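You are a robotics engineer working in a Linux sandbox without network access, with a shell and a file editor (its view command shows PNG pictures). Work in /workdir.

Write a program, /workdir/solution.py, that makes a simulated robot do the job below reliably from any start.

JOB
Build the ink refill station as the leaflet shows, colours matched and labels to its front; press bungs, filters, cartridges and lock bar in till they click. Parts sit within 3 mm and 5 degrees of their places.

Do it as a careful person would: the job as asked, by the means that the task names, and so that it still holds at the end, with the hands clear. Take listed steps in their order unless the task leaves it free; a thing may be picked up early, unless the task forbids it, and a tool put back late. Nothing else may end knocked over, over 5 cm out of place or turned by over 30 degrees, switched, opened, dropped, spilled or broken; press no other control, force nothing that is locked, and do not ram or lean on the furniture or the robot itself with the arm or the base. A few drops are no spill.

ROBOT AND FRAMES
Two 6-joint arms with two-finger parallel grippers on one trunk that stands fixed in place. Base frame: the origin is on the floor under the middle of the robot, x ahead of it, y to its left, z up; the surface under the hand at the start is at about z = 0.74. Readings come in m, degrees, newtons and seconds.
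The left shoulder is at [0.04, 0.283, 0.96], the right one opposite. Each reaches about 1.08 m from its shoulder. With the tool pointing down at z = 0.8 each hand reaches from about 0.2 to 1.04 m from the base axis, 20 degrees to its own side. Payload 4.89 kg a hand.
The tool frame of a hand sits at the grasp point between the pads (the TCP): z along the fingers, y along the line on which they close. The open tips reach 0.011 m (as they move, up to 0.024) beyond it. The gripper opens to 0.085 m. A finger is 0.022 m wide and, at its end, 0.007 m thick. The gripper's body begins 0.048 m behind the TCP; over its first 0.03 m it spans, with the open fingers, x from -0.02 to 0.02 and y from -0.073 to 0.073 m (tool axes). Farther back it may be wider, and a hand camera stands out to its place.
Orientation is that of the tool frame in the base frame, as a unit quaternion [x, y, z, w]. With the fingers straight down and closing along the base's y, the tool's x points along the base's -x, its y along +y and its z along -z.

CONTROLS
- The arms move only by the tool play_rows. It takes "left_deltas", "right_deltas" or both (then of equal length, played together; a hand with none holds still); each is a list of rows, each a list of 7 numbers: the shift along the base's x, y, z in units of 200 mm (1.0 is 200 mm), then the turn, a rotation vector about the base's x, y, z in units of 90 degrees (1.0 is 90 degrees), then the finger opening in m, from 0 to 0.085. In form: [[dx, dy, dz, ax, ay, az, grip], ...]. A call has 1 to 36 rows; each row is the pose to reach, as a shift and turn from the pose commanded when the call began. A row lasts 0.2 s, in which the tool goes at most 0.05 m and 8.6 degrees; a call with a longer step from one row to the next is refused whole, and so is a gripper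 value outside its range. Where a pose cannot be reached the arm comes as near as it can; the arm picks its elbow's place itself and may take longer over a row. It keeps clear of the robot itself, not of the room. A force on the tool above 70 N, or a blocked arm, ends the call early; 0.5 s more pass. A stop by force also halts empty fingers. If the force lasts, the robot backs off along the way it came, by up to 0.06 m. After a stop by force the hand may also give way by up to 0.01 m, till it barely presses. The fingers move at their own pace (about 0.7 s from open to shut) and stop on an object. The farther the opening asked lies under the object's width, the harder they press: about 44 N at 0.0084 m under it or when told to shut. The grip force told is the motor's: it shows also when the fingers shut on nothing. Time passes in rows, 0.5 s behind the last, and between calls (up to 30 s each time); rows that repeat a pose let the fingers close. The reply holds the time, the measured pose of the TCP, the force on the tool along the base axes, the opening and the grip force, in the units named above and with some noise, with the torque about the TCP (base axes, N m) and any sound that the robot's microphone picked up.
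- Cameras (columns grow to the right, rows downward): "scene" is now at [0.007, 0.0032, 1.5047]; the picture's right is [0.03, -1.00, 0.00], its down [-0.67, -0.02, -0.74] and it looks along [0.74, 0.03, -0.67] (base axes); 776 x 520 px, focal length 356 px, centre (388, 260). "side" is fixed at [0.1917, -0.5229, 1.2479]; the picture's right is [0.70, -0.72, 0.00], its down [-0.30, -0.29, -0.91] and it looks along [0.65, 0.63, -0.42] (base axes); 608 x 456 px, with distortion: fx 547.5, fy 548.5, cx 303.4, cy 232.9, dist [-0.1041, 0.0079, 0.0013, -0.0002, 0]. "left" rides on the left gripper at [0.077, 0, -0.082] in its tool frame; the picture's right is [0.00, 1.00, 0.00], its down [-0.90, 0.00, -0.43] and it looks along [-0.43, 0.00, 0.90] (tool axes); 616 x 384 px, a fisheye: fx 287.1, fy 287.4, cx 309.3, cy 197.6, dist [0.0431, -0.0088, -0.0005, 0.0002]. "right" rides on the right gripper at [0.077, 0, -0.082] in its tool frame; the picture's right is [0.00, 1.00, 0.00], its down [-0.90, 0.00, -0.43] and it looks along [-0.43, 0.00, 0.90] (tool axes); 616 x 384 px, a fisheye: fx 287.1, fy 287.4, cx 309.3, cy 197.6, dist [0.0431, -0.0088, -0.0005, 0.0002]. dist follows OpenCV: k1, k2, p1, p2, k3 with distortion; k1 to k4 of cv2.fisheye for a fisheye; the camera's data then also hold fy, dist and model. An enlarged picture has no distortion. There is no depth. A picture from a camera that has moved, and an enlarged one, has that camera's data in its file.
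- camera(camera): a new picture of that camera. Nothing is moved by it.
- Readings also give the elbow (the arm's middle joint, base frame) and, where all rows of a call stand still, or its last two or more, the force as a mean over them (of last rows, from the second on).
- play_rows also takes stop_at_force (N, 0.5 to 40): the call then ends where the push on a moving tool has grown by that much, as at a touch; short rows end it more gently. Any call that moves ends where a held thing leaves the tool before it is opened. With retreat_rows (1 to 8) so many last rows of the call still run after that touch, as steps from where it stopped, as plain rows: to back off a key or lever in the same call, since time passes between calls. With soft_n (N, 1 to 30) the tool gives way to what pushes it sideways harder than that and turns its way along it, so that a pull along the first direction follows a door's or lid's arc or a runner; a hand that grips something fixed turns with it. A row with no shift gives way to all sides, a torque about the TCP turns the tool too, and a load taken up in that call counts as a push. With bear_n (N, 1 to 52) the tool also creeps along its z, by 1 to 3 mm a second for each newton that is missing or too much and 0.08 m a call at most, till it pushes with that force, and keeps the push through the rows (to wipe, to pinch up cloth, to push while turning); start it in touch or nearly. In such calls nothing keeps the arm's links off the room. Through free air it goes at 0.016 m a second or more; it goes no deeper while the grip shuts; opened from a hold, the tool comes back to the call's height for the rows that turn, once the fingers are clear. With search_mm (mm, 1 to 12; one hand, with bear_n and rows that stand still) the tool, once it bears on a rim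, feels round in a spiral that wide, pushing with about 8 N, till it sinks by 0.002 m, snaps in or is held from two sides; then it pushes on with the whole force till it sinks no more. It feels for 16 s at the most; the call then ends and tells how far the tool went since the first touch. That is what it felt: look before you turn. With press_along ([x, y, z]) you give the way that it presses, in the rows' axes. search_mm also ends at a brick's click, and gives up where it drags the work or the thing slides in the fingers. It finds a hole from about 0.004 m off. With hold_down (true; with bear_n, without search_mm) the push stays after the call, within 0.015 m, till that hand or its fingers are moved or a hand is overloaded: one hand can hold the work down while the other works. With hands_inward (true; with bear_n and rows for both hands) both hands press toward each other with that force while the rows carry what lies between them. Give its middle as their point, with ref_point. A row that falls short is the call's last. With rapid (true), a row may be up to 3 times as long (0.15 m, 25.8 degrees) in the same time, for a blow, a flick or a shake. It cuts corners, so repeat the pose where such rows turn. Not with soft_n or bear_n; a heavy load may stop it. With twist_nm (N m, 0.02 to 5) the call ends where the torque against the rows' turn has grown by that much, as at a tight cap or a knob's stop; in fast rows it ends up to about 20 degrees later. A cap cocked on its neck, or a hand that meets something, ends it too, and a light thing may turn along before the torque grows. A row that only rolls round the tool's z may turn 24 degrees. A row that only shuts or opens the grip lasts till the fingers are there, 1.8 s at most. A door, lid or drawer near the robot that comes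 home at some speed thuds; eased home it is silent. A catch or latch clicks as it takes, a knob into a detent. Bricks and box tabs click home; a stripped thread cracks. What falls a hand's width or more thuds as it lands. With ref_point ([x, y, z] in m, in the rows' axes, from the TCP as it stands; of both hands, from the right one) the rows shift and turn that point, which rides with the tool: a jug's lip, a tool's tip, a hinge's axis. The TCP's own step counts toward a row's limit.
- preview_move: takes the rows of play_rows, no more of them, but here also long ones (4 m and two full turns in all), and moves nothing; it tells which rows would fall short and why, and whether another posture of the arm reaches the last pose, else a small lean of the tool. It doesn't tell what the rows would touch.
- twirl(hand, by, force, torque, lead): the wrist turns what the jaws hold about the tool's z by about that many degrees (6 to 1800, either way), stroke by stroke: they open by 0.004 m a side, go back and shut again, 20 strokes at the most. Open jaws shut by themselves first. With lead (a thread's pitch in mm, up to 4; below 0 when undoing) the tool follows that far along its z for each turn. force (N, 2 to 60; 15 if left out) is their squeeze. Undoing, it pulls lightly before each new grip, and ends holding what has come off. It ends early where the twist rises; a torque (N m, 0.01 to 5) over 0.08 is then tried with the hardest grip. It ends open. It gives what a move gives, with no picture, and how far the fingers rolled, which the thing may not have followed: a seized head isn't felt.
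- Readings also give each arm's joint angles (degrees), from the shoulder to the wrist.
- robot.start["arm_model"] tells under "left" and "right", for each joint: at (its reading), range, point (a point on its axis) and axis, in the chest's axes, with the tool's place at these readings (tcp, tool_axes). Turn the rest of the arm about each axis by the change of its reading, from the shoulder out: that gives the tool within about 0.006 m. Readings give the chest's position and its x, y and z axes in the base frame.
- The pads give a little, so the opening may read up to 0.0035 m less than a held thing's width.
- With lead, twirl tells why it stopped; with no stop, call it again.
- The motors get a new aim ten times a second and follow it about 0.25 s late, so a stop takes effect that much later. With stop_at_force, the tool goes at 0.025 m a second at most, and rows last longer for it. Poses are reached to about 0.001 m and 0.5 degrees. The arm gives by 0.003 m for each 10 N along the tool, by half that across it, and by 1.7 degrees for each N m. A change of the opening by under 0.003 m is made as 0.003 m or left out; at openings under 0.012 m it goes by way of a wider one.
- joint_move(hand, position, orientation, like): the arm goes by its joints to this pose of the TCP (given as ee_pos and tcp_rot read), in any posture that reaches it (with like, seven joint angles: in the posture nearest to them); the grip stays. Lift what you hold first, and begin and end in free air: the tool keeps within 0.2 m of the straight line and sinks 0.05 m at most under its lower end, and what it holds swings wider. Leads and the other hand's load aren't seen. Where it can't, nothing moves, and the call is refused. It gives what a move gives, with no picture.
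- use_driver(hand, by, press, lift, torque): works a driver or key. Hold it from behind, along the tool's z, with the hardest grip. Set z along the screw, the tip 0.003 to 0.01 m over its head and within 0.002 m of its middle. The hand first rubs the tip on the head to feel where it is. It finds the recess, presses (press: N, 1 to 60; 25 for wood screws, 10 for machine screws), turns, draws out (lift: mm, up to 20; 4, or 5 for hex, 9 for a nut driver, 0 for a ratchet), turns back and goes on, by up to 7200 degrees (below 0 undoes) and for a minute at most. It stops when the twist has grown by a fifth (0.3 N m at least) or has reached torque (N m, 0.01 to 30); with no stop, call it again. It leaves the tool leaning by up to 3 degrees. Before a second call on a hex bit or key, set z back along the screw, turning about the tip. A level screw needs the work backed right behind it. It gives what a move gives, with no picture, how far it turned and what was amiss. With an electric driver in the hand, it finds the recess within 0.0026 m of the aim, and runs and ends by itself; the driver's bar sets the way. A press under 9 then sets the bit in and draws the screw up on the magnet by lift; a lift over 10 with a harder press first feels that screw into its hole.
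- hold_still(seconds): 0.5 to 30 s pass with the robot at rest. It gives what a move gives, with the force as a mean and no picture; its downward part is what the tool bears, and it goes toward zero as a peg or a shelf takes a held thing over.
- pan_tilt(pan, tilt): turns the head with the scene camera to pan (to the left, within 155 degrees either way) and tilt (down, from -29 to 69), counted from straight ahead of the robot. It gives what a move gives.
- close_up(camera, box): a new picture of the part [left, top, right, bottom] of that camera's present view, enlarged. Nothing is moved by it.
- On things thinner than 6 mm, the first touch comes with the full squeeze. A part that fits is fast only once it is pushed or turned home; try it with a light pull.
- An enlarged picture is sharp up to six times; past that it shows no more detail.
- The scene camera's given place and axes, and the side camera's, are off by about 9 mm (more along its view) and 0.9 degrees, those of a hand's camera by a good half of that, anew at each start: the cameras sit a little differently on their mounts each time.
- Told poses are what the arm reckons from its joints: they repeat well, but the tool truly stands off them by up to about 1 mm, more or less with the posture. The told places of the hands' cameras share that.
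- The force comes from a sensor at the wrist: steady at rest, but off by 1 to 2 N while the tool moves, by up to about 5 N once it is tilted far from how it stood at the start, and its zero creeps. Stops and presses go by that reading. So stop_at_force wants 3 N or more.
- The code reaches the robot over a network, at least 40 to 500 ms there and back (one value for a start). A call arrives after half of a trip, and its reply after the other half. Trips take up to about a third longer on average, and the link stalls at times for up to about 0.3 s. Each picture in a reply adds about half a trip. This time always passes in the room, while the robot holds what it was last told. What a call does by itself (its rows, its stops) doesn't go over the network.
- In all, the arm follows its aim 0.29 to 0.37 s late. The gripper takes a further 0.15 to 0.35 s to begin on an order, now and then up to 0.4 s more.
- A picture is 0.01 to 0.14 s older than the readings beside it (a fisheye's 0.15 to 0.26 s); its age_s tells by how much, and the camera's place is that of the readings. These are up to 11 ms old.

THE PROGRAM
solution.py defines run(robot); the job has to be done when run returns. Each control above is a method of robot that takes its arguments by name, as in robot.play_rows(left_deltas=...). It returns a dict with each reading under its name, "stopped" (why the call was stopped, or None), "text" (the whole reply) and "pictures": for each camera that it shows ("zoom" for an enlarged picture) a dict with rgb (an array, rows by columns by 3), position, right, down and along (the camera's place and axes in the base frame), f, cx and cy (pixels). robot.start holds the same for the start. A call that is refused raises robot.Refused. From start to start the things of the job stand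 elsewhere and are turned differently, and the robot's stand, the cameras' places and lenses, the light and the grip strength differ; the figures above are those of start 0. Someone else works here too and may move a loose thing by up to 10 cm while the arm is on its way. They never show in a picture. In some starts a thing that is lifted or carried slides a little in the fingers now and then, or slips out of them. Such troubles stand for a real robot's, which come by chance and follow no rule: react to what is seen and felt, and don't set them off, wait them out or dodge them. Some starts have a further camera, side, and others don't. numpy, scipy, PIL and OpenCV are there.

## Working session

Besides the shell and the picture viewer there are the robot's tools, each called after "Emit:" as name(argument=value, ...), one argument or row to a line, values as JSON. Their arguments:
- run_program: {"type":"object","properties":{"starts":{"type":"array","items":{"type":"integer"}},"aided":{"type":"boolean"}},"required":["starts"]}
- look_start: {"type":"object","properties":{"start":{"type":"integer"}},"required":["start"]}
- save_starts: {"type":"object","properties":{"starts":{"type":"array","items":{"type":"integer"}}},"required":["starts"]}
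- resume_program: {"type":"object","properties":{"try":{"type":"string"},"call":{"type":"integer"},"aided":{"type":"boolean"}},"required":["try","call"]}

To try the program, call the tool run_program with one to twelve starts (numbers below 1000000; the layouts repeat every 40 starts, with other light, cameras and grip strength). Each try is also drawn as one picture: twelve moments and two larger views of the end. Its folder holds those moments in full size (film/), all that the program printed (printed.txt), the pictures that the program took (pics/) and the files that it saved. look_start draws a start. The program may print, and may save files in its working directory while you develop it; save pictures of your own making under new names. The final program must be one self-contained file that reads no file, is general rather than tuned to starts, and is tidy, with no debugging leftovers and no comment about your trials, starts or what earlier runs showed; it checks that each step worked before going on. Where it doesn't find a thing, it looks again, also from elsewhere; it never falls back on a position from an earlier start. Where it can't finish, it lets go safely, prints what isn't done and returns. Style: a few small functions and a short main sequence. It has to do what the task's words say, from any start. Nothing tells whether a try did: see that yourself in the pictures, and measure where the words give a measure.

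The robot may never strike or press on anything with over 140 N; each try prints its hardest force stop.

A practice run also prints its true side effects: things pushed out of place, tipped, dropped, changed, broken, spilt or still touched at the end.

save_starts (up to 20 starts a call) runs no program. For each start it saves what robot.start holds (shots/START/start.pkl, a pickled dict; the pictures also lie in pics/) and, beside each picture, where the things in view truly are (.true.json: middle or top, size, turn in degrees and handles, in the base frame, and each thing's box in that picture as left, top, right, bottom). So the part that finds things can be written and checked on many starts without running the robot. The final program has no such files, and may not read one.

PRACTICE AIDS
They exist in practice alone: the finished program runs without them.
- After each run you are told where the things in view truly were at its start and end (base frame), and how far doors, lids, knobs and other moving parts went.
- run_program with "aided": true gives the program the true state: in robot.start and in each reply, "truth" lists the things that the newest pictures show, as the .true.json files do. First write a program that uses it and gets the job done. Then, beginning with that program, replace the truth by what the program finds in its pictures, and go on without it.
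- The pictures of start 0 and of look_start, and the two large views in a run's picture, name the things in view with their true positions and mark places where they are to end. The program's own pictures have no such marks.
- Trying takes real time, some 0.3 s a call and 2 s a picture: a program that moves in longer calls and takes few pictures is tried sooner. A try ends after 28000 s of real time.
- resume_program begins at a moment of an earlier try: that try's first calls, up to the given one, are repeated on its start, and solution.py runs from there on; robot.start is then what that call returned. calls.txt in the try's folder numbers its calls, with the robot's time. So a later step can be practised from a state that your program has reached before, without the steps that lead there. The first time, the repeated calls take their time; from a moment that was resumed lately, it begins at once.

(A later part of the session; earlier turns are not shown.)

```bash
cd /workdir; wc -l src/*.py; cat src/a_shapes.py
```

```text
  305 src/a_shapes.py
  250 src/b_vision.py
  145 src/c_arm.py
  390 src/d_job.py
 1090 total
"""Builds the ink refill station.

Every thing has a simple solid model. The hand cameras find these models and fit them to the edges
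in a picture, before each grasp, before each insertion and after it. Lengths are in mm, angles in
degrees, and poses are 4x4 matrices. A thing's own x points from its front to its back.
"""
import functools
import itertools
from types import SimpleNamespace

import cv2
import numpy as np
from numpy.linalg import inv, norm
from scipy.spatial.transform import Rotation

TABLE = 740
UP = np.array([0, 0, 1.])


class Failure(Exception):
    """The job cannot go on."""


class Setback(Failure):
    """A step did not work out, but may be tried again."""


# ---------------------------------------------------------------- geometry

def pose(x=0, y=0, z=0, rx=0, ry=0, rz=0):
    matrix = np.eye(4)
    matrix[:3, :3] = cv2.Rodrigues(np.radians([rx, ry, rz], dtype=float))[0]
    matrix[:3, 3] = x, y, z
    return matrix


def coordinates(matrix):
    return np.r_[matrix[:3, 3], Rotation.from_matrix(matrix[:3, :3]).as_rotvec(degrees=True)]


def put(matrix, points):
    return points @ matrix[:3, :3].T + matrix[:3, 3]


def unit(vectors):
    return vectors / (norm(vectors, axis=-1, keepdims=True) + 1e-9)


def grid(*axes):
    return np.stack(np.meshgrid(*axes), -1).reshape(-1, len(axes)).astype(float)


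class Solid:
    """An upright convex body of one tone, with its top, bottom and upright edges rounded by bevels."""

    def __init__(self, ring, bottom, top, tone, bevels=0, taper=0):
        sides = len(ring)
        low, high = np.c_[ring, [bottom] * sides], np.c_[ring + taper * (ring.mean(0) - ring), [top] * sides]
        next_low, next_high = np.roll(low, -1, 0), np.roll(high, -1, 0)
        out, up = unit(np.cross(next_low - low, high - low)), np.tile(UP, (sides, 1))
        self.tone = list(TONES).index(tone)
        self.middle, self.half = (low.min(0) + high.max(0)) / 2, (high.max(0) - low.min(0)) / 2
        self.normals = np.r_[out, [UP, -UP]]
        self.offsets = np.r_[(out * low).sum(1), top, -bottom]
        start, end = np.r_[high, low, next_low], np.r_[next_high, next_low, next_high]
        counts = np.clip(norm(end - start, axis=1) / (2.5 if sides == 4 else 1), 1, 20).astype(int)
        counts[sides:] *= top - bottom > 1
        edge = np.repeat(np.arange(3 * sides), counts)
        share = np.concatenate([np.linspace(0, 1, count + 2)[1:-1] for count in counts])
        sharp = (edge < 2 * sides) | (sides == 4)
        self.edges = np.c_[start[edge] + share[:, None] * (end - start)[edge], unit(end - start)[edge],
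                           np.r_[out, out, out][edge], np.r_[up, -up, np.roll(out, -1, 0)][edge],
                           np.broadcast_to(bevels, 3)[edge // sides] * sharp, sharp]

    def depth(self, eye, rays, grow):
        rate = self.normals @ rays.T + 1e-9
        steps = (self.offsets + grow - self.normals @ eye)[:, None] / rate
        entry = np.where(rate < 0, steps, 0).max(0)
        return np.where(entry < np.where(rate > 0, steps, np.inf).min(0), entry, np.inf)


def block(x, y, length, width, *rest):
    return Solid([x, y] + np.array([(-1, -1), (1, -1), (1, 1), (-1, 1)]) * [length / 2, width / 2], *rest)


def rod(x, y, radius, *rest):
    angles = np.arange(24) * np.pi / 12
    return Solid([x, y] + radius * np.c_[np.cos(angles), np.sin(angles)], *rest)


class Thing:
    """Solids at a pose, which is kept relative to whatever carries them."""

    def __init__(self, solids, name='', parent=None):
        self.solids, self.name, self.parent, self.local = solids, name, parent, np.eye(4)
        self.middles = np.array([solid.middle for solid in solids])
        self.halves = np.array([solid.half for solid in solids])
        low, high = (self.middles - self.halves).min(0), (self.middles + self.halves).max(0)
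        self.box, self.middle, self.radius = grid(*zip(low, high)), (low + high) / 2, norm(high - low) / 2
        self.edges = np.concatenate([solid.edges for solid in solids])
        self.known = False

    @property
    def pose(self):
        return self.parent.pose @ self.local if self.parent else self.local

    @property
    def centre(self):
        return put(self.pose, self.middle)

    @property
    def corners(self):
        return put(self.pose, self.box)

    def set(self, world, parent=None):
        self.parent, self.local = parent, inv(parent.pose) @ world if parent else world

    def resting(self, turn, x, y, level=TABLE):
        """Its pose with that turn, its main solid over a point and its lowest edge at a level."""
        middle = put(turn, self.middles[0])
        return pose(x - middle[0], y - middle[1], level - put(turn, self.edges[:, :3])[:, 2].min()) @ turn

    def boxes(self, at):
        """The middles, axes and half sizes of its solids."""
        return put(at, self.middles), np.tile(at[:3, :3].T, (len(self.solids), 1, 1)), self.halves


def cast(things, eye, rays, grow=0):
    """How many of its own lengths each ray goes till it meets a thing, and the tone there."""
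    depths, tones = np.full(len(rays), np.inf), np.zeros(len(rays), int)
    directions = unit(rays)
    for thing in things:
        back, way = inv(thing.pose), thing.centre - eye
        near = np.flatnonzero(way @ way - (directions @ way) ** 2 < (thing.radius + 2) ** 2)
        origin, turned = put(back, eye), rays[near] @ back[:3, :3].T
        for solid in thing.solids if len(near) else ():
            depth = solid.depth(origin, turned, grow)
            hit = depth < depths[near]
            depths[near[hit]], tones[near[hit]] = depth[hit], solid.tone
    return depths, tones


def clearance(ours, theirs):
    """The least gap between two lists of box sets, by their separating axes."""
    (p, a, h), (q, b, k) = ([np.concatenate(x) for x in zip(*boxes)] for boxes in (ours, theirs))
    i, j = np.nonzero(norm(p[:, None] - q, axis=2) < norm(h, axis=1)[:, None] + norm(k, axis=1) + 50)
    crossed = np.cross(a[i][:, :, None], b[j][:, None]).reshape(-1, 9, 3)
    axes = unit(np.concatenate([a[i], b[j], crossed + 1e-5], 1))
    spans = np.concatenate([a[i] * h[i][..., None], b[j] * k[j][..., None]], 1)
    gaps = abs(np.einsum('nij,nj->ni', axes, p[i] - q[j])) - abs(axes @ spans.transpose(0, 2, 1)).sum(2)
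    return gaps.max(1).min(initial=50)


# ---------------------------------------------------------------- the kit and the hand

# Colour relative to the table's; lowest and highest hue, saturation and value that pass for it.
TONES = {
    'table': ((1, 1, 1), (0, 0, 0), (360, 1, 9)),
    'pale': ((1.03, 1.05, 1.1), (0, 0, .35), (360, .3, 9)),
    'white': ((1.03, 1.05, 1.1), (0, 0, .5), (360, .25, 9)),
    'grey': ((.85, .87, .9), (0, 0, .3), (360, .25, 9)),
    'trim': ((.85, .87, .9), (0, 0, 0), (360, .6, 9)),
    'clear': ((.68, .74, .8), (0, 0, .35), (360, .3, 1)),
    'pad': ((.55, .55, .58), (0, 0, 0), (360, .4, .9)),
    'dark': ((.36, .38, .44), (0, 0, 0), (360, .4, .7)),
    'black': ((.2, .21, .23), (0, 0, 0), (360, .4, .6)),
    'cyan': ((.25, .7, 1), (185, .25, .2), (225, 1, 9)),
    'magenta': ((.97, .27, .62), (300, .25, .2), (355, 1, 9)),
    'yellow': ((1.05, .9, .22), (41, .25, .3), (70, 1, 9)),
    'green': ((.3, .65, .43), (115, .3, .2), (165, 1, 9)),
    'wood': ((.78, .62, .42), (22, .25, .2), (41, .7, 9)),
}
COLOURS = np.array([colour for colour, _, _ in TONES.values()])
PALE, COOL = list(TONES).index('pale'), np.array([-5, 0, 5])  # A filter is only a little bluer than the table.
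SLOTS = {'black': 51.15, 'cyan': 17.05, 'magenta': -17.05, 'yellow': -51.15}
TABLE_TOP = Thing([block(800, 0, 2000, 2000, TABLE - 30, TABLE, 'table')])


def base_shape():
    solids = [block(0, 0, 164, 190, 0, 14, 'dark', 2), block(40.2, 0, 57.5, 141, 14, 37.7, 'dark')]
    for ink, y in SLOTS.items():
        solids += [block(-75.7, y, 9.3, 16.3, 14, 14.1, ink), block(-44.1, y, 51, 23, 14, 27.6, 'dark'),
                   block(-6, y, 26.9, 29.6, 14, 14.1, 'trim'), block(-6, y, 22.9, 25.8, 14, 14.12, ink)]
    for side in (1, -1):
        solids += [block(-44.1, side * 80.3, 16, 16, 14, 56.4, 'dark', 1),
                   rod(-44.1, side * 80.3, 2.6, 56.4, 65.7, 'trim', 1),
                   block(40.2, side * 75, 68, 10.5, 14, 68, 'dark', 1),
                   block(40.2, side * 72.3, 58.2, 5, 68, 78, 'dark', 1)]
    return solids


def tank_shape(ink):
    return [block(0, 0, 51.8, 27.6, 0, 53.4, ink, (0, 1, 2.6)), block(-25.9, 0, .4, 20.2, 26.6, 53.4, 'white'),
            block(0, 0, 51.8, 27.6, 53.4, 70.3, 'white', (1.7, 0, 2.6)), rod(-12, 0, 7.8, 70.3, 79.4, ink),
            rod(14, 0, 6.3, 70.3, 79.4, 'white'), rod(14, 0, 4.2, 79.4, 79.5, 'pad')]


def cartridge_shape(ink):
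    return [block(0, 0, 44, 15.9, 38.7, 42, ink, .7), block(0, 0, 44, 15.9, 0, 38.7, 'grey', .7),
            block(-22, 0, .4, 13.1, 16.2, 36, ink)]


def bung_shape(ink):
    return [rod(0, 0, 8, 8.2, 19, ink, (1.2, 0, 0)), rod(0, 0, 4.45, 0, 8.2, ink, (0, 1.7, 0))]


def filter_shape():
    return [rod(0, 0, 9, 8.3, 17.3, 'pale'), rod(0, 0, 9, 17.3, 19.2, 'pale', 0, .68),
            rod(0, 0, 2.75, 19.2, 23.2, 'pale', 0, .12), rod(0, 0, 3.05, 0, 8.3, 'pale', (0, 1.5, 0))]


def bar_shape():
    return [block(0, 0, 18, 178.2, 0, 7.6, 'green'), block(0, 0, 12.3, 50, 7.6, 20.5, 'green', 1.5)]


def hood_shape():
    return [block(0, 0, 13.4, 50, 49.2, 64, 'dark', 1.5), block(0, 0, 65.5, 156.5, 0, 49.2, 'clear', .5)]


def fingertip(opening):
    """How far the fingers reach beyond the tool's origin."""
    return np.sqrt(57.5 ** 2 - (opening / 2 - 5.7) ** 2) - 35.1


def hand_shape(opening):
    """The pads, and the links with the palm."""
    tip, inside = fingertip(opening), opening / 2
    links = [(22, 0, 1.55, 37.3, 0, 'black'), (22, 1.55, 6.6, 37.3, 0, 'pad'), (15, 6.6, 13, 38, 5, 'black'),
             (39, 1, 14, 52, 38, 'black'), (27, 10, 31, 58, 42, 'black')]
    solids = [block(0, side * (inside + (near + far) / 2), width, far - near, tip - back, tip - front, tone)
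              for width, near, far, back, front, tone in links for side in (1, -1)]
    return solids[:4], solids[4:] + [block(0, 0, 39, 124 + opening / 7, -100, tip - 58, 'black'),
                                     block(0, 0, 76, 80, -190, -65, 'black')]


class Part(Thing):
    """A thing with a seat on a holder, which it enters from above by a certain depth."""

    def __init__(self, name, solids, holder, seat, entry, grips, clicks=True, symmetry=1):
        super().__init__(solids, name)
        self.holder, self.seat, self.entry, self.grips = holder, pose(*seat), entry, grips
        self.clicks, self.clicked = clicks, False
        self.turns = np.array([pose(rz=360 * k / symmetry) for k in range(symmetry)])

    @property
    def goal(self):
        return self.holder.pose @ self.seat

    @property
    def home(self):
        errors = [coordinates(inv(self.goal @ turn) @ self.pose) for turn in self.turns]
        placed = any(norm(error[:3]) < 3 and norm(error[3:]) < 5 for error in errors)
        return self.known and placed and (self.clicked or not self.clicks)

    def attitudes(self, tilts=np.linspace(0, 180, 9), yaws=range(0, 360, 20)):
        """The turns that tilt it by some angles, with its top toward some headings."""
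        spins = range(0, 360 // len(self.turns), 90)
        return [pose(rz=yaw) @ pose(ry=tilt) @ pose(rz=spin) for yaw, tilt, spin in grid(yaws, tilts, spins)]

    def settle(self):
        """Rounds off a measured pose: nearly level becomes level, and nearly on the table becomes on it."""
        turn, (x, y, z) = self.pose, self.pose[:3, 2]
        if len(self.turns) > 2:
            turn, = self.attitudes([np.degrees(np.arctan2(np.hypot(x, y), z))], [np.degrees(np.arctan2(y, x))])
        top = max([*turn[:3, :3].T, *-turn[:3, :3].T], key=lambda axis: axis[2])
        if top[2] > .997:
            turn = pose(0, 0, 0, *np.degrees(np.cross(top, UP))) @ turn
        level = put(self.pose, self.edges[:, :3])[:, 2].min()
        self.set(self.resting(turn, *put(self.pose, self.middles[0])[:2], level if level > TABLE + 2.5 else TABLE))

    def grasps(self):
        """Tool poses in its own frame, the widths held and how poor each hold is."""
        found, deepest = [], max(max(depths) for *_, depths in self.grips)
        for (middle, width, face, depths), flip, lean in itertools.product(self.grips, (0, 180), range(0, 360, 5)):
            frame = middle @ pose(rz=flip) @ pose(ry=lean)
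            inside = (np.divide(face, 2) / (abs(pose(ry=lean)[::2, 2]) + 1e-6)).min()
            for depth, aside in itertools.product(depths, (0, 4, -4, 7, -7)):
                grasp = frame @ pose(aside, 0, -fingertip(width) - max(inside - depth, -2.5))
                found.append((grasp, width, 30 * (1 - depth / deepest) + aside ** 2 / 4))
        return [np.array(column) for column in zip(*found)]


def kit():
    """The base, the tray and the parts in the leaflet's order."""
    base, tray = Thing(base_shape(), 'base'), Thing([block(0, 0, 71, 151, 0, 16.7, 'wood')], 'tray')
    # A grip: a frame between two faces, their distance along its y, their size, and how far the pads overlap them.
    tank_grips = [(pose(z=35, rz=90), 52, (28, 70), (20, 13)), (pose(z=35), 28, (52, 70), (20, 13))]
    cartridge_grips = [(pose(z=21, rz=90), 44, (16, 42), (14, 9)), (pose(z=21), 16, (44, 42), (14, 9, 4.5))]
    bung_grips = [(pose(z=14), 16, (1, 10), (7, 5.5)), (pose(z=9.5, rx=90), 19, (5, 5), (5,)),
                  (pose(z=10.5), 16, (1, 4), (4.5,))]
    filter_grips = [(pose(z=13), 18, (1, 9), (6.5, 5)), (pose(z=11.5, rx=90), 23, (4, 4), (5,))]
    bar_grips = [(pose(z=14), 50, (12, 13), (9, 7)), (pose(z=4, rz=90), 18, (178, 8), (7,))]
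    hood_grips = [(pose(z=56.5), 50, (13, 15), (10, 7))]
    tanks, bungs, filters, cartridges = [], [], [], []
    for ink, y in SLOTS.items():
        tank = Part(f'{ink} tank', tank_shape(ink), base, (40.2, y, 14), 24, tank_grips, clicks=False)
        tanks.append(tank)
        bungs.append(Part(f'{ink} bung', bung_shape(ink), tank, (-12, 0, 70.4), 9, bung_grips, symmetry=24))
        filters.append(Part(f'filter for {ink}', filter_shape(), tank, (14, 0, 70.9), 9, filter_grips, symmetry=24))
        cartridges.append(Part(f'{ink} cartridge', cartridge_shape(ink), base, (-44.1, y, 14), 14, cartridge_grips))
    bar = Part('lock bar', bar_shape(), base, (-44.1, 0, 56.4), 9.5, bar_grips, symmetry=2)
    hood = Part('hood', hood_shape(), base, (40.2, 0, 68), 10, hood_grips, clicks=False, symmetry=2)
    return SimpleNamespace(base=base, tray=tray, tanks=tanks, plugs=bungs + filters, cartridges=cartridges,
                           bar=bar, hood=hood, parts=tanks + bungs + filters + cartridges + [bar, hood])
```

```bash
cd /workdir; cat src/b_vision.py
```

```text
# ---------------------------------------------------------------- seeing

MOUNT = pose(76.9, 0, -82.2, ry=-25.48) @ pose(rz=90)
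FLAT, LOOSE = (9, 9, 0, 0, 0, 9), (9, 9, 9, 9, 9, 9)


class View:
    """A picture from a hand's camera, with the table's colour taken as white."""

    def __init__(self, arm, picture):
        self.arm, self.focal = arm, picture['f']
        self.middle = np.array([picture['cx'], picture['cy']]) - .5
        axes = Rotation.from_matrix(np.c_[picture['right'], picture['down'], picture['along']])
        self.told = pose(*np.multiply(picture['position'], 1000), *axes.as_rotvec(degrees=True)) @ inv(MOUNT)
        if arm.white is None:
            arm.white = np.median(picture['rgb'][:150], axis=(0, 1))
        self.image = cv2.GaussianBlur(np.float32(picture['rgb'] / arm.white), (0, 0), 1)
        hsv = cv2.cvtColor(self.image, cv2.COLOR_RGB2HSV)
        self.passes = np.stack([cv2.inRange(hsv, low, high) > 0 for _, low, high in TONES.values()], -1)
        self.size = np.array(self.image.shape[1::-1])
        self.pads, self.links = (Thing(solids, parent=self) for solids in hand_shape(arm.width))

    @property
    def pose(self):
        return self.arm.offset.local @ self.told

    @property
    def camera(self):
        return self.pose @ MOUNT @ self.arm.lens.local

    def project(self, points):
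        seen = put(inv(self.camera), points)
        return seen[..., :2] / np.maximum(seen[..., 2:], 1) * self.focal + self.middle

    def rays(self, pixels):
        return np.c_[(pixels - self.middle) / self.focal, np.ones(len(pixels))] @ self.camera[:3, :3].T

    def outline(self, thing, scene, band):
        """The points of a thing's edges that are in sight, and the tones at a distance to both sides."""
        at, eye = thing.pose, self.camera[:3, 3]
        others = [other for other in (self.pads, self.links, *scene) if other is not thing]
        points, along, one, two, bevel, sharp = np.split(thing.edges, [3, 6, 9, 12, 13], 1)
        sight = put(inv(at), eye) - points
        facing = [(sight * normal).sum(1, keepdims=True) > 0 for normal in (one, two)]
        across = unit(np.cross(along, sight))
        across *= np.where((across * (one + two)).sum(1, keepdims=True) > 0, 1, -1)
        rim = facing[0] != facing[1]
        rays = put(at, points) - eye
        points = put(at, points + bevel * (np.where(rim, across, unit(one + two)) - one - two))
        pixels = self.project(points)
        keep = (rim | facing[0] & (sharp > 0))[:, 0] & ((pixels > 5) & (pixels < self.size - 5)).all(1)
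        keep[keep] = cast([thing], eye, rays[keep], -.15)[0] > 1
        keep[keep] = cast(others, eye, rays[keep], .5)[0] > .995
        points, across, pixels = points[keep], across[keep] @ at[:3, :3].T, pixels[keep]
        normals = unit(self.project(points + along[keep] @ at[:3, :3].T) - pixels)[:, ::-1] * [1, -1]
        scale = ((self.project(points + across) - pixels) * normals).sum(1)
        inner, outer = (cast([thing, *others], eye, points - eye + k * across)[1] for k in (-band, band))
        change, faint = COLOURS[outer] - COLOURS[inner], (inner == PALE) & (outer == 0)
        probe, jump = np.where(faint[:, None], -COOL, unit(change)), np.where(faint, .45, norm(change, axis=1))
        bold, plain = jump > .35, (inner != outer) | (inner == PALE)
        return SimpleNamespace(points=points, pixels=pixels, normals=normals * np.sign(scale)[:, None],
                               scale=abs(scale), inner=inner, outer=outer, probe=probe, jump=jump, bold=bold,
                               weight=np.where(bold, 1, np.where(plain, .25, .05)))

    def support(self, thing, scene, band=1.3, shifts=np.zeros((1, 3))):
        """The share of a thing's outline that the picture bears out, for each shift of the thing, and its extent."""
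        line = self.outline(thing, scene, band)
        use = np.flatnonzero(line.weight > .1)
        if len(use) < 12:
            return np.zeros(len(shifts)), 0
        extent = line.weight[use].sum()
        use = use[::1 + len(use) * len(shifts) // 50000]
        pixels = self.project(line.points[use] + shifts[:, None])
        step = line.normals[use] * np.maximum(band * line.scale[use], 2)[:, None]
        change, likely = 0, True
        for sign, tone in (-1, line.inner[use]), (1, line.outer[use]):
            column, row = np.clip(pixels + sign * step + .5, 0, self.size - 1).astype(int).transpose(2, 0, 1)
            change = change + sign * self.image[row, column]
            likely = likely & self.passes[row, column, tone]
        contrast = np.where(line.bold[use], (change * line.probe[use]).sum(2) / (.35 * line.jump[use] + 1e-9),
                            norm(change, axis=2) / .08)
        return (likely * np.clip(contrast, 0, 1)) @ line.weight[use] / line.weight[use].sum(), extent

    def nearest_edges(self, line, reach):
        """Where the picture has a fitting edge across each point of an outline, and how plain it is."""
        reach = max(2, round(reach * np.median(line.scale)))
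        steps = np.arange(-reach - 2, reach + 3)
        profile = 0
        for aside in (-2, 0, 2):
            start = line.pixels + aside * line.normals[:, ::-1] * [1, -1]
            spots = np.float32(start[:, None] + steps[:, None] * line.normals[:, None])
            profile += cv2.remap(self.image, spots, None, cv2.INTER_LINEAR, borderMode=cv2.BORDER_REPLICATE)
        slope = (profile[:, 2:] - profile[:, :-2]) / 6
        slope = np.where(line.bold[:, None], (slope * line.probe[:, None]).sum(2), norm(slope, axis=2))
        peaks = slope[:, 1:-1].clip(0) * (slope[:, 1:-1] >= np.maximum(slope[:, :-2], slope[:, 2:]))
        best = (peaks * np.exp(-1.4 * (steps[2:-2] / reach) ** 2)).argmax(1)
        before, peak, after = (slope[np.arange(len(best)), best + k] for k in range(3))
        fraction = np.clip((before - after) / np.minimum(before - 2 * peak + after, -1e-6), -1, 1) / 2
        plain = np.clip(peaks[np.arange(len(best)), best] / .06, 0, 1) ** 2
        return line.pixels + (steps[best + 2] + fraction)[:, None] * line.normals, plain


def fit(sights, free, scene, reaches=(5, 3, 1.5, .8, .6)):
    """Adjusts poses till the things lie on the edges in their views.

    sights holds pairs of a view and a thing, free pairs of an owner of a pose and its six spreads.
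    """
    spreads = np.array([spread for _, spread in free], float)
    firsts, loose = [owner.local for owner, _ in free], spreads > 0
    state = np.zeros(loose.sum())

    def misses(values):
        changes = np.zeros(spreads.shape)
        changes[loose] = values * spreads[loose]
        for (owner, _), first, change in zip(free, firsts, changes):
            pivot = pose(*put(first, getattr(owner, 'middle', np.zeros(3))))
            owner.local = pivot @ pose(*change) @ inv(pivot) @ first
        return np.concatenate([((view.project(put(thing.pose, own)) - found) * line.normals).sum(1) / line.scale
                               for view, thing, line, own, found, _ in matches])

    for reach in reaches:
        matches = []
        for view, thing in sights:
            line = view.outline(thing, scene, .8)
            if len(line.points):
                own = put(inv(thing.pose), line.points)
                matches.append((view, thing, line, own, *view.nearest_edges(line, reach)))
        if not matches:
            return
        trust = np.concatenate([line.weight * plain for _, _, line, _, _, plain in matches])
        slack = np.concatenate([np.maximum(reach / 3, .8 / match[2].scale) for match in matches])
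        miss, step = misses(state), np.zeros(len(state))
        slopes = np.array([misses(state + nudge) - miss for nudge in np.eye(len(state)) / 1000]).T * 1000
        for wide in (3, 2, 1.5, 1, 1, 1):
            weight = 10 * trust / (1 + ((miss + slopes @ step) / slack / wide) ** 2) ** 2
            step = -np.linalg.solve(slopes.T * weight @ slopes + np.eye(len(state)),
                                    slopes.T @ (weight * miss) + state)
        state = state + step
        misses(state)


def exactness(view, thing, scene):
    """How well a thing's shape matches a picture in its details, whatever small error its place has."""
    model = Thing(thing.solids)
    model.set(thing.pose)
    fit([(view, model)], [(model, (.5, .5, .5, 0, 0, 0))], scene, (.6, .4))
    line, (share,) = view.outline(model, scene, .4), view.support(model, scene, .4)[0]
    if not share:
        return 0
    found, plain = view.nearest_edges(line, .6)
    hits = np.exp(-(norm(found - line.pixels, axis=1) / line.scale / .25) ** 2) * (plain > 0)
    return share + hits[line.weight > .1].mean()


def choose_end(views, plug, scene):
    """Turns a plug's model over if it then matches better, as a filter's two ends look much alike."""
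    middle, results = pose(*plug.middles[0]), []
    for guess in plug.pose, plug.pose @ middle @ pose(rx=180) @ inv(middle):
        plug.set(guess)
        fit([(view, plug) for view in views], [(plug, LOOSE)], scene, (3, 1.5, 1, .6))
        results.append((sum(exactness(view, plug, scene) for view in views), plug.pose))
    plug.set(max(results, key=lambda result: result[0])[1])


def read_label(views, cartridge, scene):
    """Turns a cartridge's model so that its front is the end with the label; tells whether that could be seen."""
    votes = 0
    for view, end in itertools.product(views, (1, -1)):
        points = put(cartridge.pose, grid([22.5 * end], range(-4, 5), [7, 10, 13, 28, 31, 34]))
        eye, pixels = view.camera[:3, 3], view.project(points)
        facing = end * unit(eye - points.mean(0)) @ cartridge.pose[:3, 0]
        seen = (cast([view.pads, *scene], eye, points - eye)[0] > 1) & ((pixels > 0) & (pixels < view.size - 1)).all(1)
        if facing > .27 and seen.mean() > .85:
            colours = cv2.remap(view.image, np.float32(pixels[None]), None, cv2.INTER_LINEAR)
            plain, label = np.median(colours.reshape(9, 2, 3, 3), axis=(0, 2))
            votes += end * facing * (min((label / plain).min(), 1) - .75)
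    if votes < 0:
        cartridge.local = cartridge.local @ pose(rz=180)
    return abs(votes) > .03


def blobs(view, thing, scene):
    """Rays to the patches of a thing's main tone that no known thing explains, each as far as what it meets."""
    main, eye = thing.solids[0], view.camera[:3, 3]
    image, passes = view.image[::3, ::3], view.passes[::3, ::3]
    rays = view.rays(3 * grid(range(image.shape[1]), range(image.shape[0])))
    expected = cast([view.pads, view.links, *scene], eye, rays)[1].reshape(len(image), -1, 1)
    explained = (cv2.dilate(np.uint8(expected == np.arange(len(TONES))), np.ones((5, 5))) & passes)[..., 1:].any(2)
    unlike = norm(image - COLOURS[main.tone], axis=2)
    if main.tone == PALE:
        blue = image[..., 2] + .05
        brighter = cv2.morphologyEx(np.log(blue), cv2.MORPH_TOPHAT, np.ones((15, 15)))
        unlike = .55 - .7 * image @ COOL / blue - brighter.clip(0, .4) / 2
    patches = [cv2.connectedComponentsWithStats(np.uint8(passes[..., main.tone] & ~explained & (unlike < limit)))
               for limit in (.15, .25, .4, 9)]
    rays = view.rays(3 * np.concatenate([middles[1:] for *_, middles in patches]))
    areas = np.concatenate([stats[1:, cv2.CC_STAT_AREA] for *_, stats, _ in patches])
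    depths = cast([TABLE_TOP, *scene], eye, rays)[0]
    sizes = 3 * np.sqrt(areas) * depths / view.focal / norm(main.half)
    places = []
    for index in np.argsort(abs(sizes - 1) + np.repeat([0, .1, .2, .6], [count - 1 for count, *_ in patches])):
        place = eye + min(depths[index], 1e4) * rays[index]
        if .2 < sizes[index] < 5 and place[0] < 1110 and all(norm(place - x) > thing.radius / 2 for x in places):
            places.append(place)
    return places[:6]


def stances(view, thing, place, turns, levels):
    """Poses in which a thing would hide a place, for each turn and each level to rest on."""
    ray = place - view.camera[:3, 3]
    for turn, level in itertools.product(turns, levels):
        height = put(thing.resting(turn, 0, 0, level), thing.middles[0])[2]
        yield thing.resting(turn, *(place + ray / ray[2] * (height - place[2]))[:2], level)


def search(views, thing, scene, guesses, spreads=FLAT, apart=6):
    """The poses near any of the guesses in which a thing fits the pictures best."""
    band, middle = thing.radius / 12, pose(*thing.middle)
    shifts = grid(np.arange(-8, 9), np.arange(-8, 9), [0]) * band
    model, rough, fine, best = Thing(thing.solids), [], [], []

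    def evidence(doubt, *options):
        return sum((shares - doubt) * extent for shares, extent in (view.support(model, *options) for view in views))

    for guess in guesses:
        model.set(guess)
        near = [other for other in scene if norm(other.centre - model.centre) < other.radius + model.radius]
        scores = evidence(.2, near, band, shifts)
        rough.append((scores.max(), pose(*shifts[scores.argmax()]) @ guess))
    for _, guess in sorted(rough, key=lambda entry: -entry[0])[:10 * len(views)]:
        model.set(guess)
        fit([(view, model) for view in views], [(model, spreads)], scene, (2 * band, band, band / 2, 1, 1))
        fine.append((evidence(.4, scene, min(band * .7, 1.3))[0], model.pose))
    for score, guess in sorted(fine, key=lambda entry: -entry[0]):
        if score > 0 and all(norm(coordinates(inv(guess @ middle) @ other @ middle)[:apart]) > 10 for other in best):
            best.append(guess)
    return best[:2]


def find_pads(view):
    """Sets the camera's place on its mount from how it sees its own finger pads."""
    lens, shifts, results = view.arm.lens, grid(*[np.arange(-14, 15, 2)] * 3), []
    shares = np.concatenate([view.support(view.pads, [], 1.5, some)[0] for some in np.array_split(shifts, 15)])
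    for shift in shifts[np.argsort(-shares)[:6]] @ view.camera[:3, :3]:
        lens.local = pose(*-shift)
        fit([(view, view.pads)], [(lens, (9, 9, 9, .6, .6, .6))], [], (3, 2, 1, .6, .6))
        results.append((view.support(view.pads, [], .5)[0][0], lens.local))
    lens.local = max(results, key=lambda entry: entry[0])[1]
```

```bash
cd /workdir; cat src/c_arm.py; cat dev/build.sh dev/hooks.py dev/ed.py
```

```text
# ---------------------------------------------------------------- moving

DOWN = pose(ry=180)
STIFFNESS = 2.1  # N for each mm that the arm gives.


def raised(at, height):
    return pose(z=height) @ at


def withdrawn(at, distance):
    """A tool pose moved as steeply upward as the plane of the pads allows."""
    return pose(*distance * unit(UP - at[2, 1] * at[:3, 1])) @ at


@functools.cache
def whole_hand(opening):
    return Thing(sum(hand_shape(opening), [block(77, 0, 40, 40, -102, -62, 'black')]))


class Arm:
    """One arm with its hand and camera."""

    def __init__(self, robot, side):
        self.robot, self.side, self.sign = robot, side, 1 if side == 'left' else -1
        self.shoulder = np.array([60, 420 * self.sign, 960])
        self.parking = pose(480, 430 * self.sign, 1000) @ DOWN
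        self.lens, self.offset = SimpleNamespace(local=np.eye(4)), SimpleNamespace(local=np.eye(4))
        self.white, self.held, self.held_width, self.grip = None, None, 0, 85
        self.told, self.bias, self.clicked = np.eye(4), np.zeros(3), False
        self.read(robot.start)

    @property
    def pose(self):
        return self.offset.local @ self.told

    def read(self, reply):
        before = self.told
        turn = Rotation.from_quat(reply[f'{self.side}_tcp_rot']).as_rotvec(degrees=True)
        self.told = pose(*np.multiply(reply[f'{self.side}_ee_pos'], 1000) + self.bias, *turn)
        self.width, self.load = 1000 * reply[f'{self.side}_width'], reply[f'{self.side}_force'][2]
        self.clicked |= 'snap' in str(reply.get('heard'))
        if self.held and self.width < self.held_width - 7:
            lost, self.held = self.held, None
            lost.set(pose(*.6 * (before - self.told)[:3, 3]) @ lost.pose)
            lost.known = False
            raise Setback('it slipped out of the fingers')

    def play(self, path, **options):
        """Plays one row for each pose of a path."""
        rows = []
        for at in path:
            shift, turn = (at - self.pose)[:3, 3], coordinates(at @ inv(self.pose))[3:]
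            rows.append(np.r_[shift / 200, turn / 90, self.grip / 1000].tolist())
        reply = self.robot.play_rows(**{f'{self.side}_deltas': rows}, **options)
        self.read(reply)
        return reply

    def move(self, *stops, step=35, **options):
        """Goes straight from stop to stop; tells whether it got through."""
        path = [self.pose]
        for stop in stops:
            start, end = coordinates(path[-1] @ DOWN), coordinates(stop @ DOWN)
            rows = int(max(norm((end - start)[:3]) / step, norm((end - start)[3:]) / 7.5)) + 1
            path += [pose(*place) @ DOWN for place in np.linspace(start, end, rows + 1)[1:]] + [stop]
        for piece in np.array_split(path[1:], len(path) // 24 + 1):
            if self.play(piece, **options)['stopped'] or norm((piece[-1] - self.pose)[:3, 3]) > 12:
                return False
        return True

        self.grip = opening
        self.play([self.pose] * 2)

    def push(self, at, force):
        """Pushes down toward a tool pose and eases off again; tells how far above it the tool was stopped."""
        free = self.load
        self.move(raised(at, -force / STIFFNESS), step=2, stop_at_force=force + 5)
        self.move(raised(self.pose, (self.load - free) / STIFFNESS))
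        return self.pose[2, 3] - at[2, 3]

    def release(self, onto=None):
        self.held.set(self.held.pose, onto)
        self.held = None
        self.set_grip(self.width + 6)
        self.move(withdrawn(self.pose, 40), step=12)

    def wrist(self, at):
        """The middles of the three wrist joints, for one tool pose or many."""
        last = at[..., :3, 3] - 242 * at[..., :3, 2]
        x, y = last[..., 0] - self.shoulder[0], last[..., 1] - self.shoulder[1]
        heading = np.arctan2(y, x) + self.sign * np.arcsin(134 / np.maximum(np.hypot(x, y), 134))
        axis = np.stack([-np.sin(heading), np.cos(heading), 0 * heading], -1)
        middle = last - 100 * unit(np.cross(at[..., :3, 2], axis))
        return np.array([last, middle, middle + 134 * self.sign * axis])

    def spare_reach(self, at):
        return 808 - norm(self.wrist(at)[2] - self.shoulder, axis=-1)

    def strain(self, at):
        """How awkward it is to come down to each tool pose; infinite where the arm cannot."""
        lean = np.degrees(np.arccos(np.clip(-at[..., 2, 2], -1, 1)))
        yaw = abs(np.degrees(np.arctan2(at[..., 0, 1] + at[..., 1, 0], at[..., 1, 1] - at[..., 0, 0])))
        spare = self.spare_reach(raised(at, 45))
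        strain = lean ** 2 / 60 + yaw ** 2 / 1000 + np.maximum(0, 60 - spare) / 10
        return np.where((lean < 56) & (yaw < 136) & (spare > 0), strain, np.inf)

    def within_reach(self, at):
        while self.spare_reach(at) < 0:
            at = pose(*4 * unit(self.shoulder[:2] - at[:2, 3])) @ at
        return at

    def has_room(self, at, width, play, obstacles):
        """Whether hand and wrist keep clear there, with the fingers open by some play around a width."""
        ours = [whole_hand(width + play).boxes(at @ pose(z=fingertip(width) - fingertip(width + play) + .5)),
                (self.wrist(at), np.tile(np.eye(3), (3, 1, 1)), np.full((3, 3), 65))]
        return clearance(ours, obstacles) > .5

    def vantage(self, point, distance, yaw=0, slant=0):
        """A tool pose from which the camera sees a point."""
        seen_at = put(MOUNT, distance * np.array([0, -.1, 1]))
        for lean in range(0, 41, 5):
            at = pose(*point, ry=-lean) @ pose(rz=yaw) @ pose(ry=180 - slant) @ pose(*-seen_at)
            if self.spare_reach(at) > 0:
                break
        return self.within_reach(at)

    def picture(self, box):
        view = View(self, self.robot.close_up(camera=self.side, box=box)['pictures']['zoom'])
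        self.bias += (view.told - self.told)[:3, 3] / 3
        self.told = view.told
        return view

    def look(self, points, margin=15):
        """An enlarged picture that holds the points."""
        lens = self.robot.start['pictures'][self.side]
        around = (points[:, None] + grid(*[(-margin, margin)] * 2, [0])).reshape(-1, 3)
        seen = unit(put(inv(self.pose @ MOUNT @ self.lens.local), around))
        pixels = unit(seen[:, :2]) * np.arccos(seen[:, 2:]) * lens['f'] + [lens['cx'], lens['cy']]
        size = np.array(lens['rgb'].shape[1::-1])
        middle = np.clip((pixels.min(0) + pixels.max(0)) / 2, 55, size - 55)
        half = np.minimum(np.clip(np.ptp(pixels, axis=0).max() / 2, 55, 220), np.minimum(middle, size - middle))
        return self.picture([int(value) for value in (*(middle - half), *(middle + half))])
#!/bin/bash
cd /workdir; (echo "import os;os.environ['OMP_NUM_THREADS']=os.environ['OPENBLAS_NUM_THREADS']='1'"; cat src/[a-z]_*.py dev/hooks.py "$@") > solution.py; python3 -c "import solution"

# ======== development hooks
import time as _t, pickle as _pk, traceback as _tb, os as _os
np.set_printoptions(suppress=True,precision=2,linewidth=200)
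cv2.setNumThreads(1)
_S=SimpleNamespace(f=None,n=0,bench=None,drop=None,t0=_t.time())
def note(*a): print(*a,file=_S.f,flush=True)
def _c(T): return '['+' '.join('%.1f'%v for v in coordinates(T))+']'
class _Rob:
    def __init__(s,r): s._r=r;s.start=r.start;s.Refused=r.Refused
    def __getattr__(s,k):
        def call(**kw):
            if k=='play_rows' and _S.drop is not None and len(kw)==1:
                key=next(iter(kw));rows=kw[key];a=_S.bench.arms[key[0]=='r']
                if a.held and len(rows)>7:
                    j=min(_S.drop,len(rows)-1);_S.drop=None;note('DROP',a.held.name,j)
                    rows=[r[:6]+[r[6] if i<j else min(.085,a.width/1000+.004)] for i,r in enumerate(rows[:j+5])]
                    s._r.play_rows(**{key:rows});_S.n+=1;kw={key:[[0]*7]*2}
            r=getattr(s._r,k)(**kw);_S.n+=1
            if k=='play_rows':
                h='left' if 'left_deltas' in kw else 'right'
                ex={x:str(r[x])[:95] for x in r if not x.startswith(('stopped ','left','right','chest','head')) and x not in('t','text','pictures','truth','arm_model') and r[x] is not None}
                note('   #%d t%.0f %s n%d'%(_S.n,r['t'],h[0],len(kw[h+'_deltas'])),np.round(np.array(r[h+'_ee_pos'])*1000,1),'F',r[h+'_force'],'w%.1f'%(r[h+'_width']*1000),{x:kw[x] for x in kw if 'deltas' not in x} or '',ex or '')
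            if k=='close_up': _S.pic=r['pictures']['zoom']
            _S.last=r
            return r
        return call
def _wrap(cls,name,pre=None,post=None):
    old=getattr(cls,name) if cls else globals()[name]
    def new(*a,**k):
        x=pre(*a,**k) if pre else None
        r=old(*a,**k)
        if post: post(r,x,*a,**k)
        return r
    if cls: setattr(cls,name,new)
    else: globals()[name]=new
def _pic(v,x,arm,box):
    v.n=_S.n;p=dict(_S.pic);p.pop('rgb');b=_S.bench
    th={t.name:(t.local,getattr(t.parent,'name',None) or getattr(t.parent,'side',None),t.known) for t in [b.kit.base,b.kit.tray,*b.kit.parts]}
    with open('views.pkl','ab') as f: _pk.dump(dict(n=v.n,p=p,side=arm.side,white=arm.white,width=arm.width,lens=arm.lens.local,offset=arm.offset.local,things=th,truth=_S.last.get('truth')),f)
_wrap(Arm,'picture',post=_pic)
_wrap(Bench,'__init__',pre=lambda s,r:setattr(_S,'bench',s))
def _refit(r,x,b,v,t,*a,**k):
    sh,ex=v.support(t,b.scene())
    note('  refit #%d'%v.n,t.name,r,'%.2f/%d'%(sh[0],ex),'d',_c(inv(x)@t.local),'now',_c(t.local))
_wrap(Bench,'refit',pre=lambda b,v,t,*a,**k:t.local,post=_refit)
def _tl(t,P): return '(%.0f %.0f %.0f tilt %.0f head %.0f)'%(*put(P,t.middle),np.degrees(np.arccos(P[2,2].clip(-1,1))),np.degrees(np.arctan2(*P[1::-1,2 if abs(P[2,2])<.98 else 0])))
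_wrap(None,'search',post=lambda r,x,v,t,*a,**k:note('  search #%d'%v[0].n,t.name,*[_tl(t,P) for P in r]))
_wrap(Bench,'accept',post=lambda r,x,b,vs,t,e:note('  found' if r else '  doubt',t.name,_tl(t,t.pose),np.array([v.support(t,b.scene())[0][0] for v in vs])))
_wrap(None,'find_pads',post=lambda r,x,v:note('  pads',_c(v.arm.lens.local),'%.2f'%v.support(v.pads,[],.5)[0][0]))
_wrap(Bench,'calibrate',post=lambda r,x,b,a:note('  calib',a.side,coordinates(a.lens.local),'dz %.2f'%a.offset.local[2,3],_c(b.kit.base.pose)))
_wrap(Builder,'plan',post=lambda r,x,b,p,o,g:np.allclose(o,p.pose) and note('  plan',p.name,r and (r.arm.side,float(r.width),_c(r.start@r.grasp@DOWN),_c(r.goal@r.grasp@DOWN),_tl(p,r.goal))))
_wrap(Arm,'push',post=lambda r,x,a,at,f:note('  push',a.held and a.held.name,f,'off',(a.pose-at)[:2,3],'short %.1f'%r,a.clicked))
for _n in('install','set_aside','seek','drag_clear','press'): _wrap(Builder,_n,pre=lambda b,*a,_n=_n:note(_n.upper(),[x.name for x in a if hasattr(x,'name')],'real %d cpu %d'%(_t.time()-_S.t0,_t.process_time())))
def _sb(s,*a): Exception.__init__(s,*a);note('SETBACK',*a)
Setback.__init__=_sb
_run=run
def run(robot):
    _S.f=open('log.txt','w')
    try: _run(_Rob(robot))
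    except Exception: note(_tb.format_exc());print(_tb.format_exc()[-300:])
    note("END",[p.name for p in _S.bench.kit.parts if not p.home]);note('END real %d cpu %d'%(_t.time()-_S.t0,_t.process_time()))
import re
def sub(f,a,b,n=1):
    p=f'/workdir/src/{f}.py' if '/' not in f else f;s=open(p).read();assert a in s,('missing',a);open(p,'w').write(s.replace(a,b,n))
def func(f,name,new,cls=None):
    """replace a def (top level or method) by new text"""
    p=f'/workdir/src/{f}.py';L=open(p).read().split('\n');k=0
    if cls: k=next(i for i,l in enumerate(L) if l.startswith('class '+cls))
    i=next(i for i in range(k,len(L)) if re.match(r'\s*(def|class) %s\b'%name,L[i]));ind=len(L[i])-len(L[i].lstrip())
    j=i+1
    while j<len(L) and (not L[j].strip() or len(L[j])-len(L[j].lstrip())>ind): j+=1
    if new.strip():
        while not L[j-1].strip(): j-=1
    open(p,'w').write('\n'.join(L[:i]+(new.strip('\n').split('\n') if new.strip() else [])+L[j:]))
```

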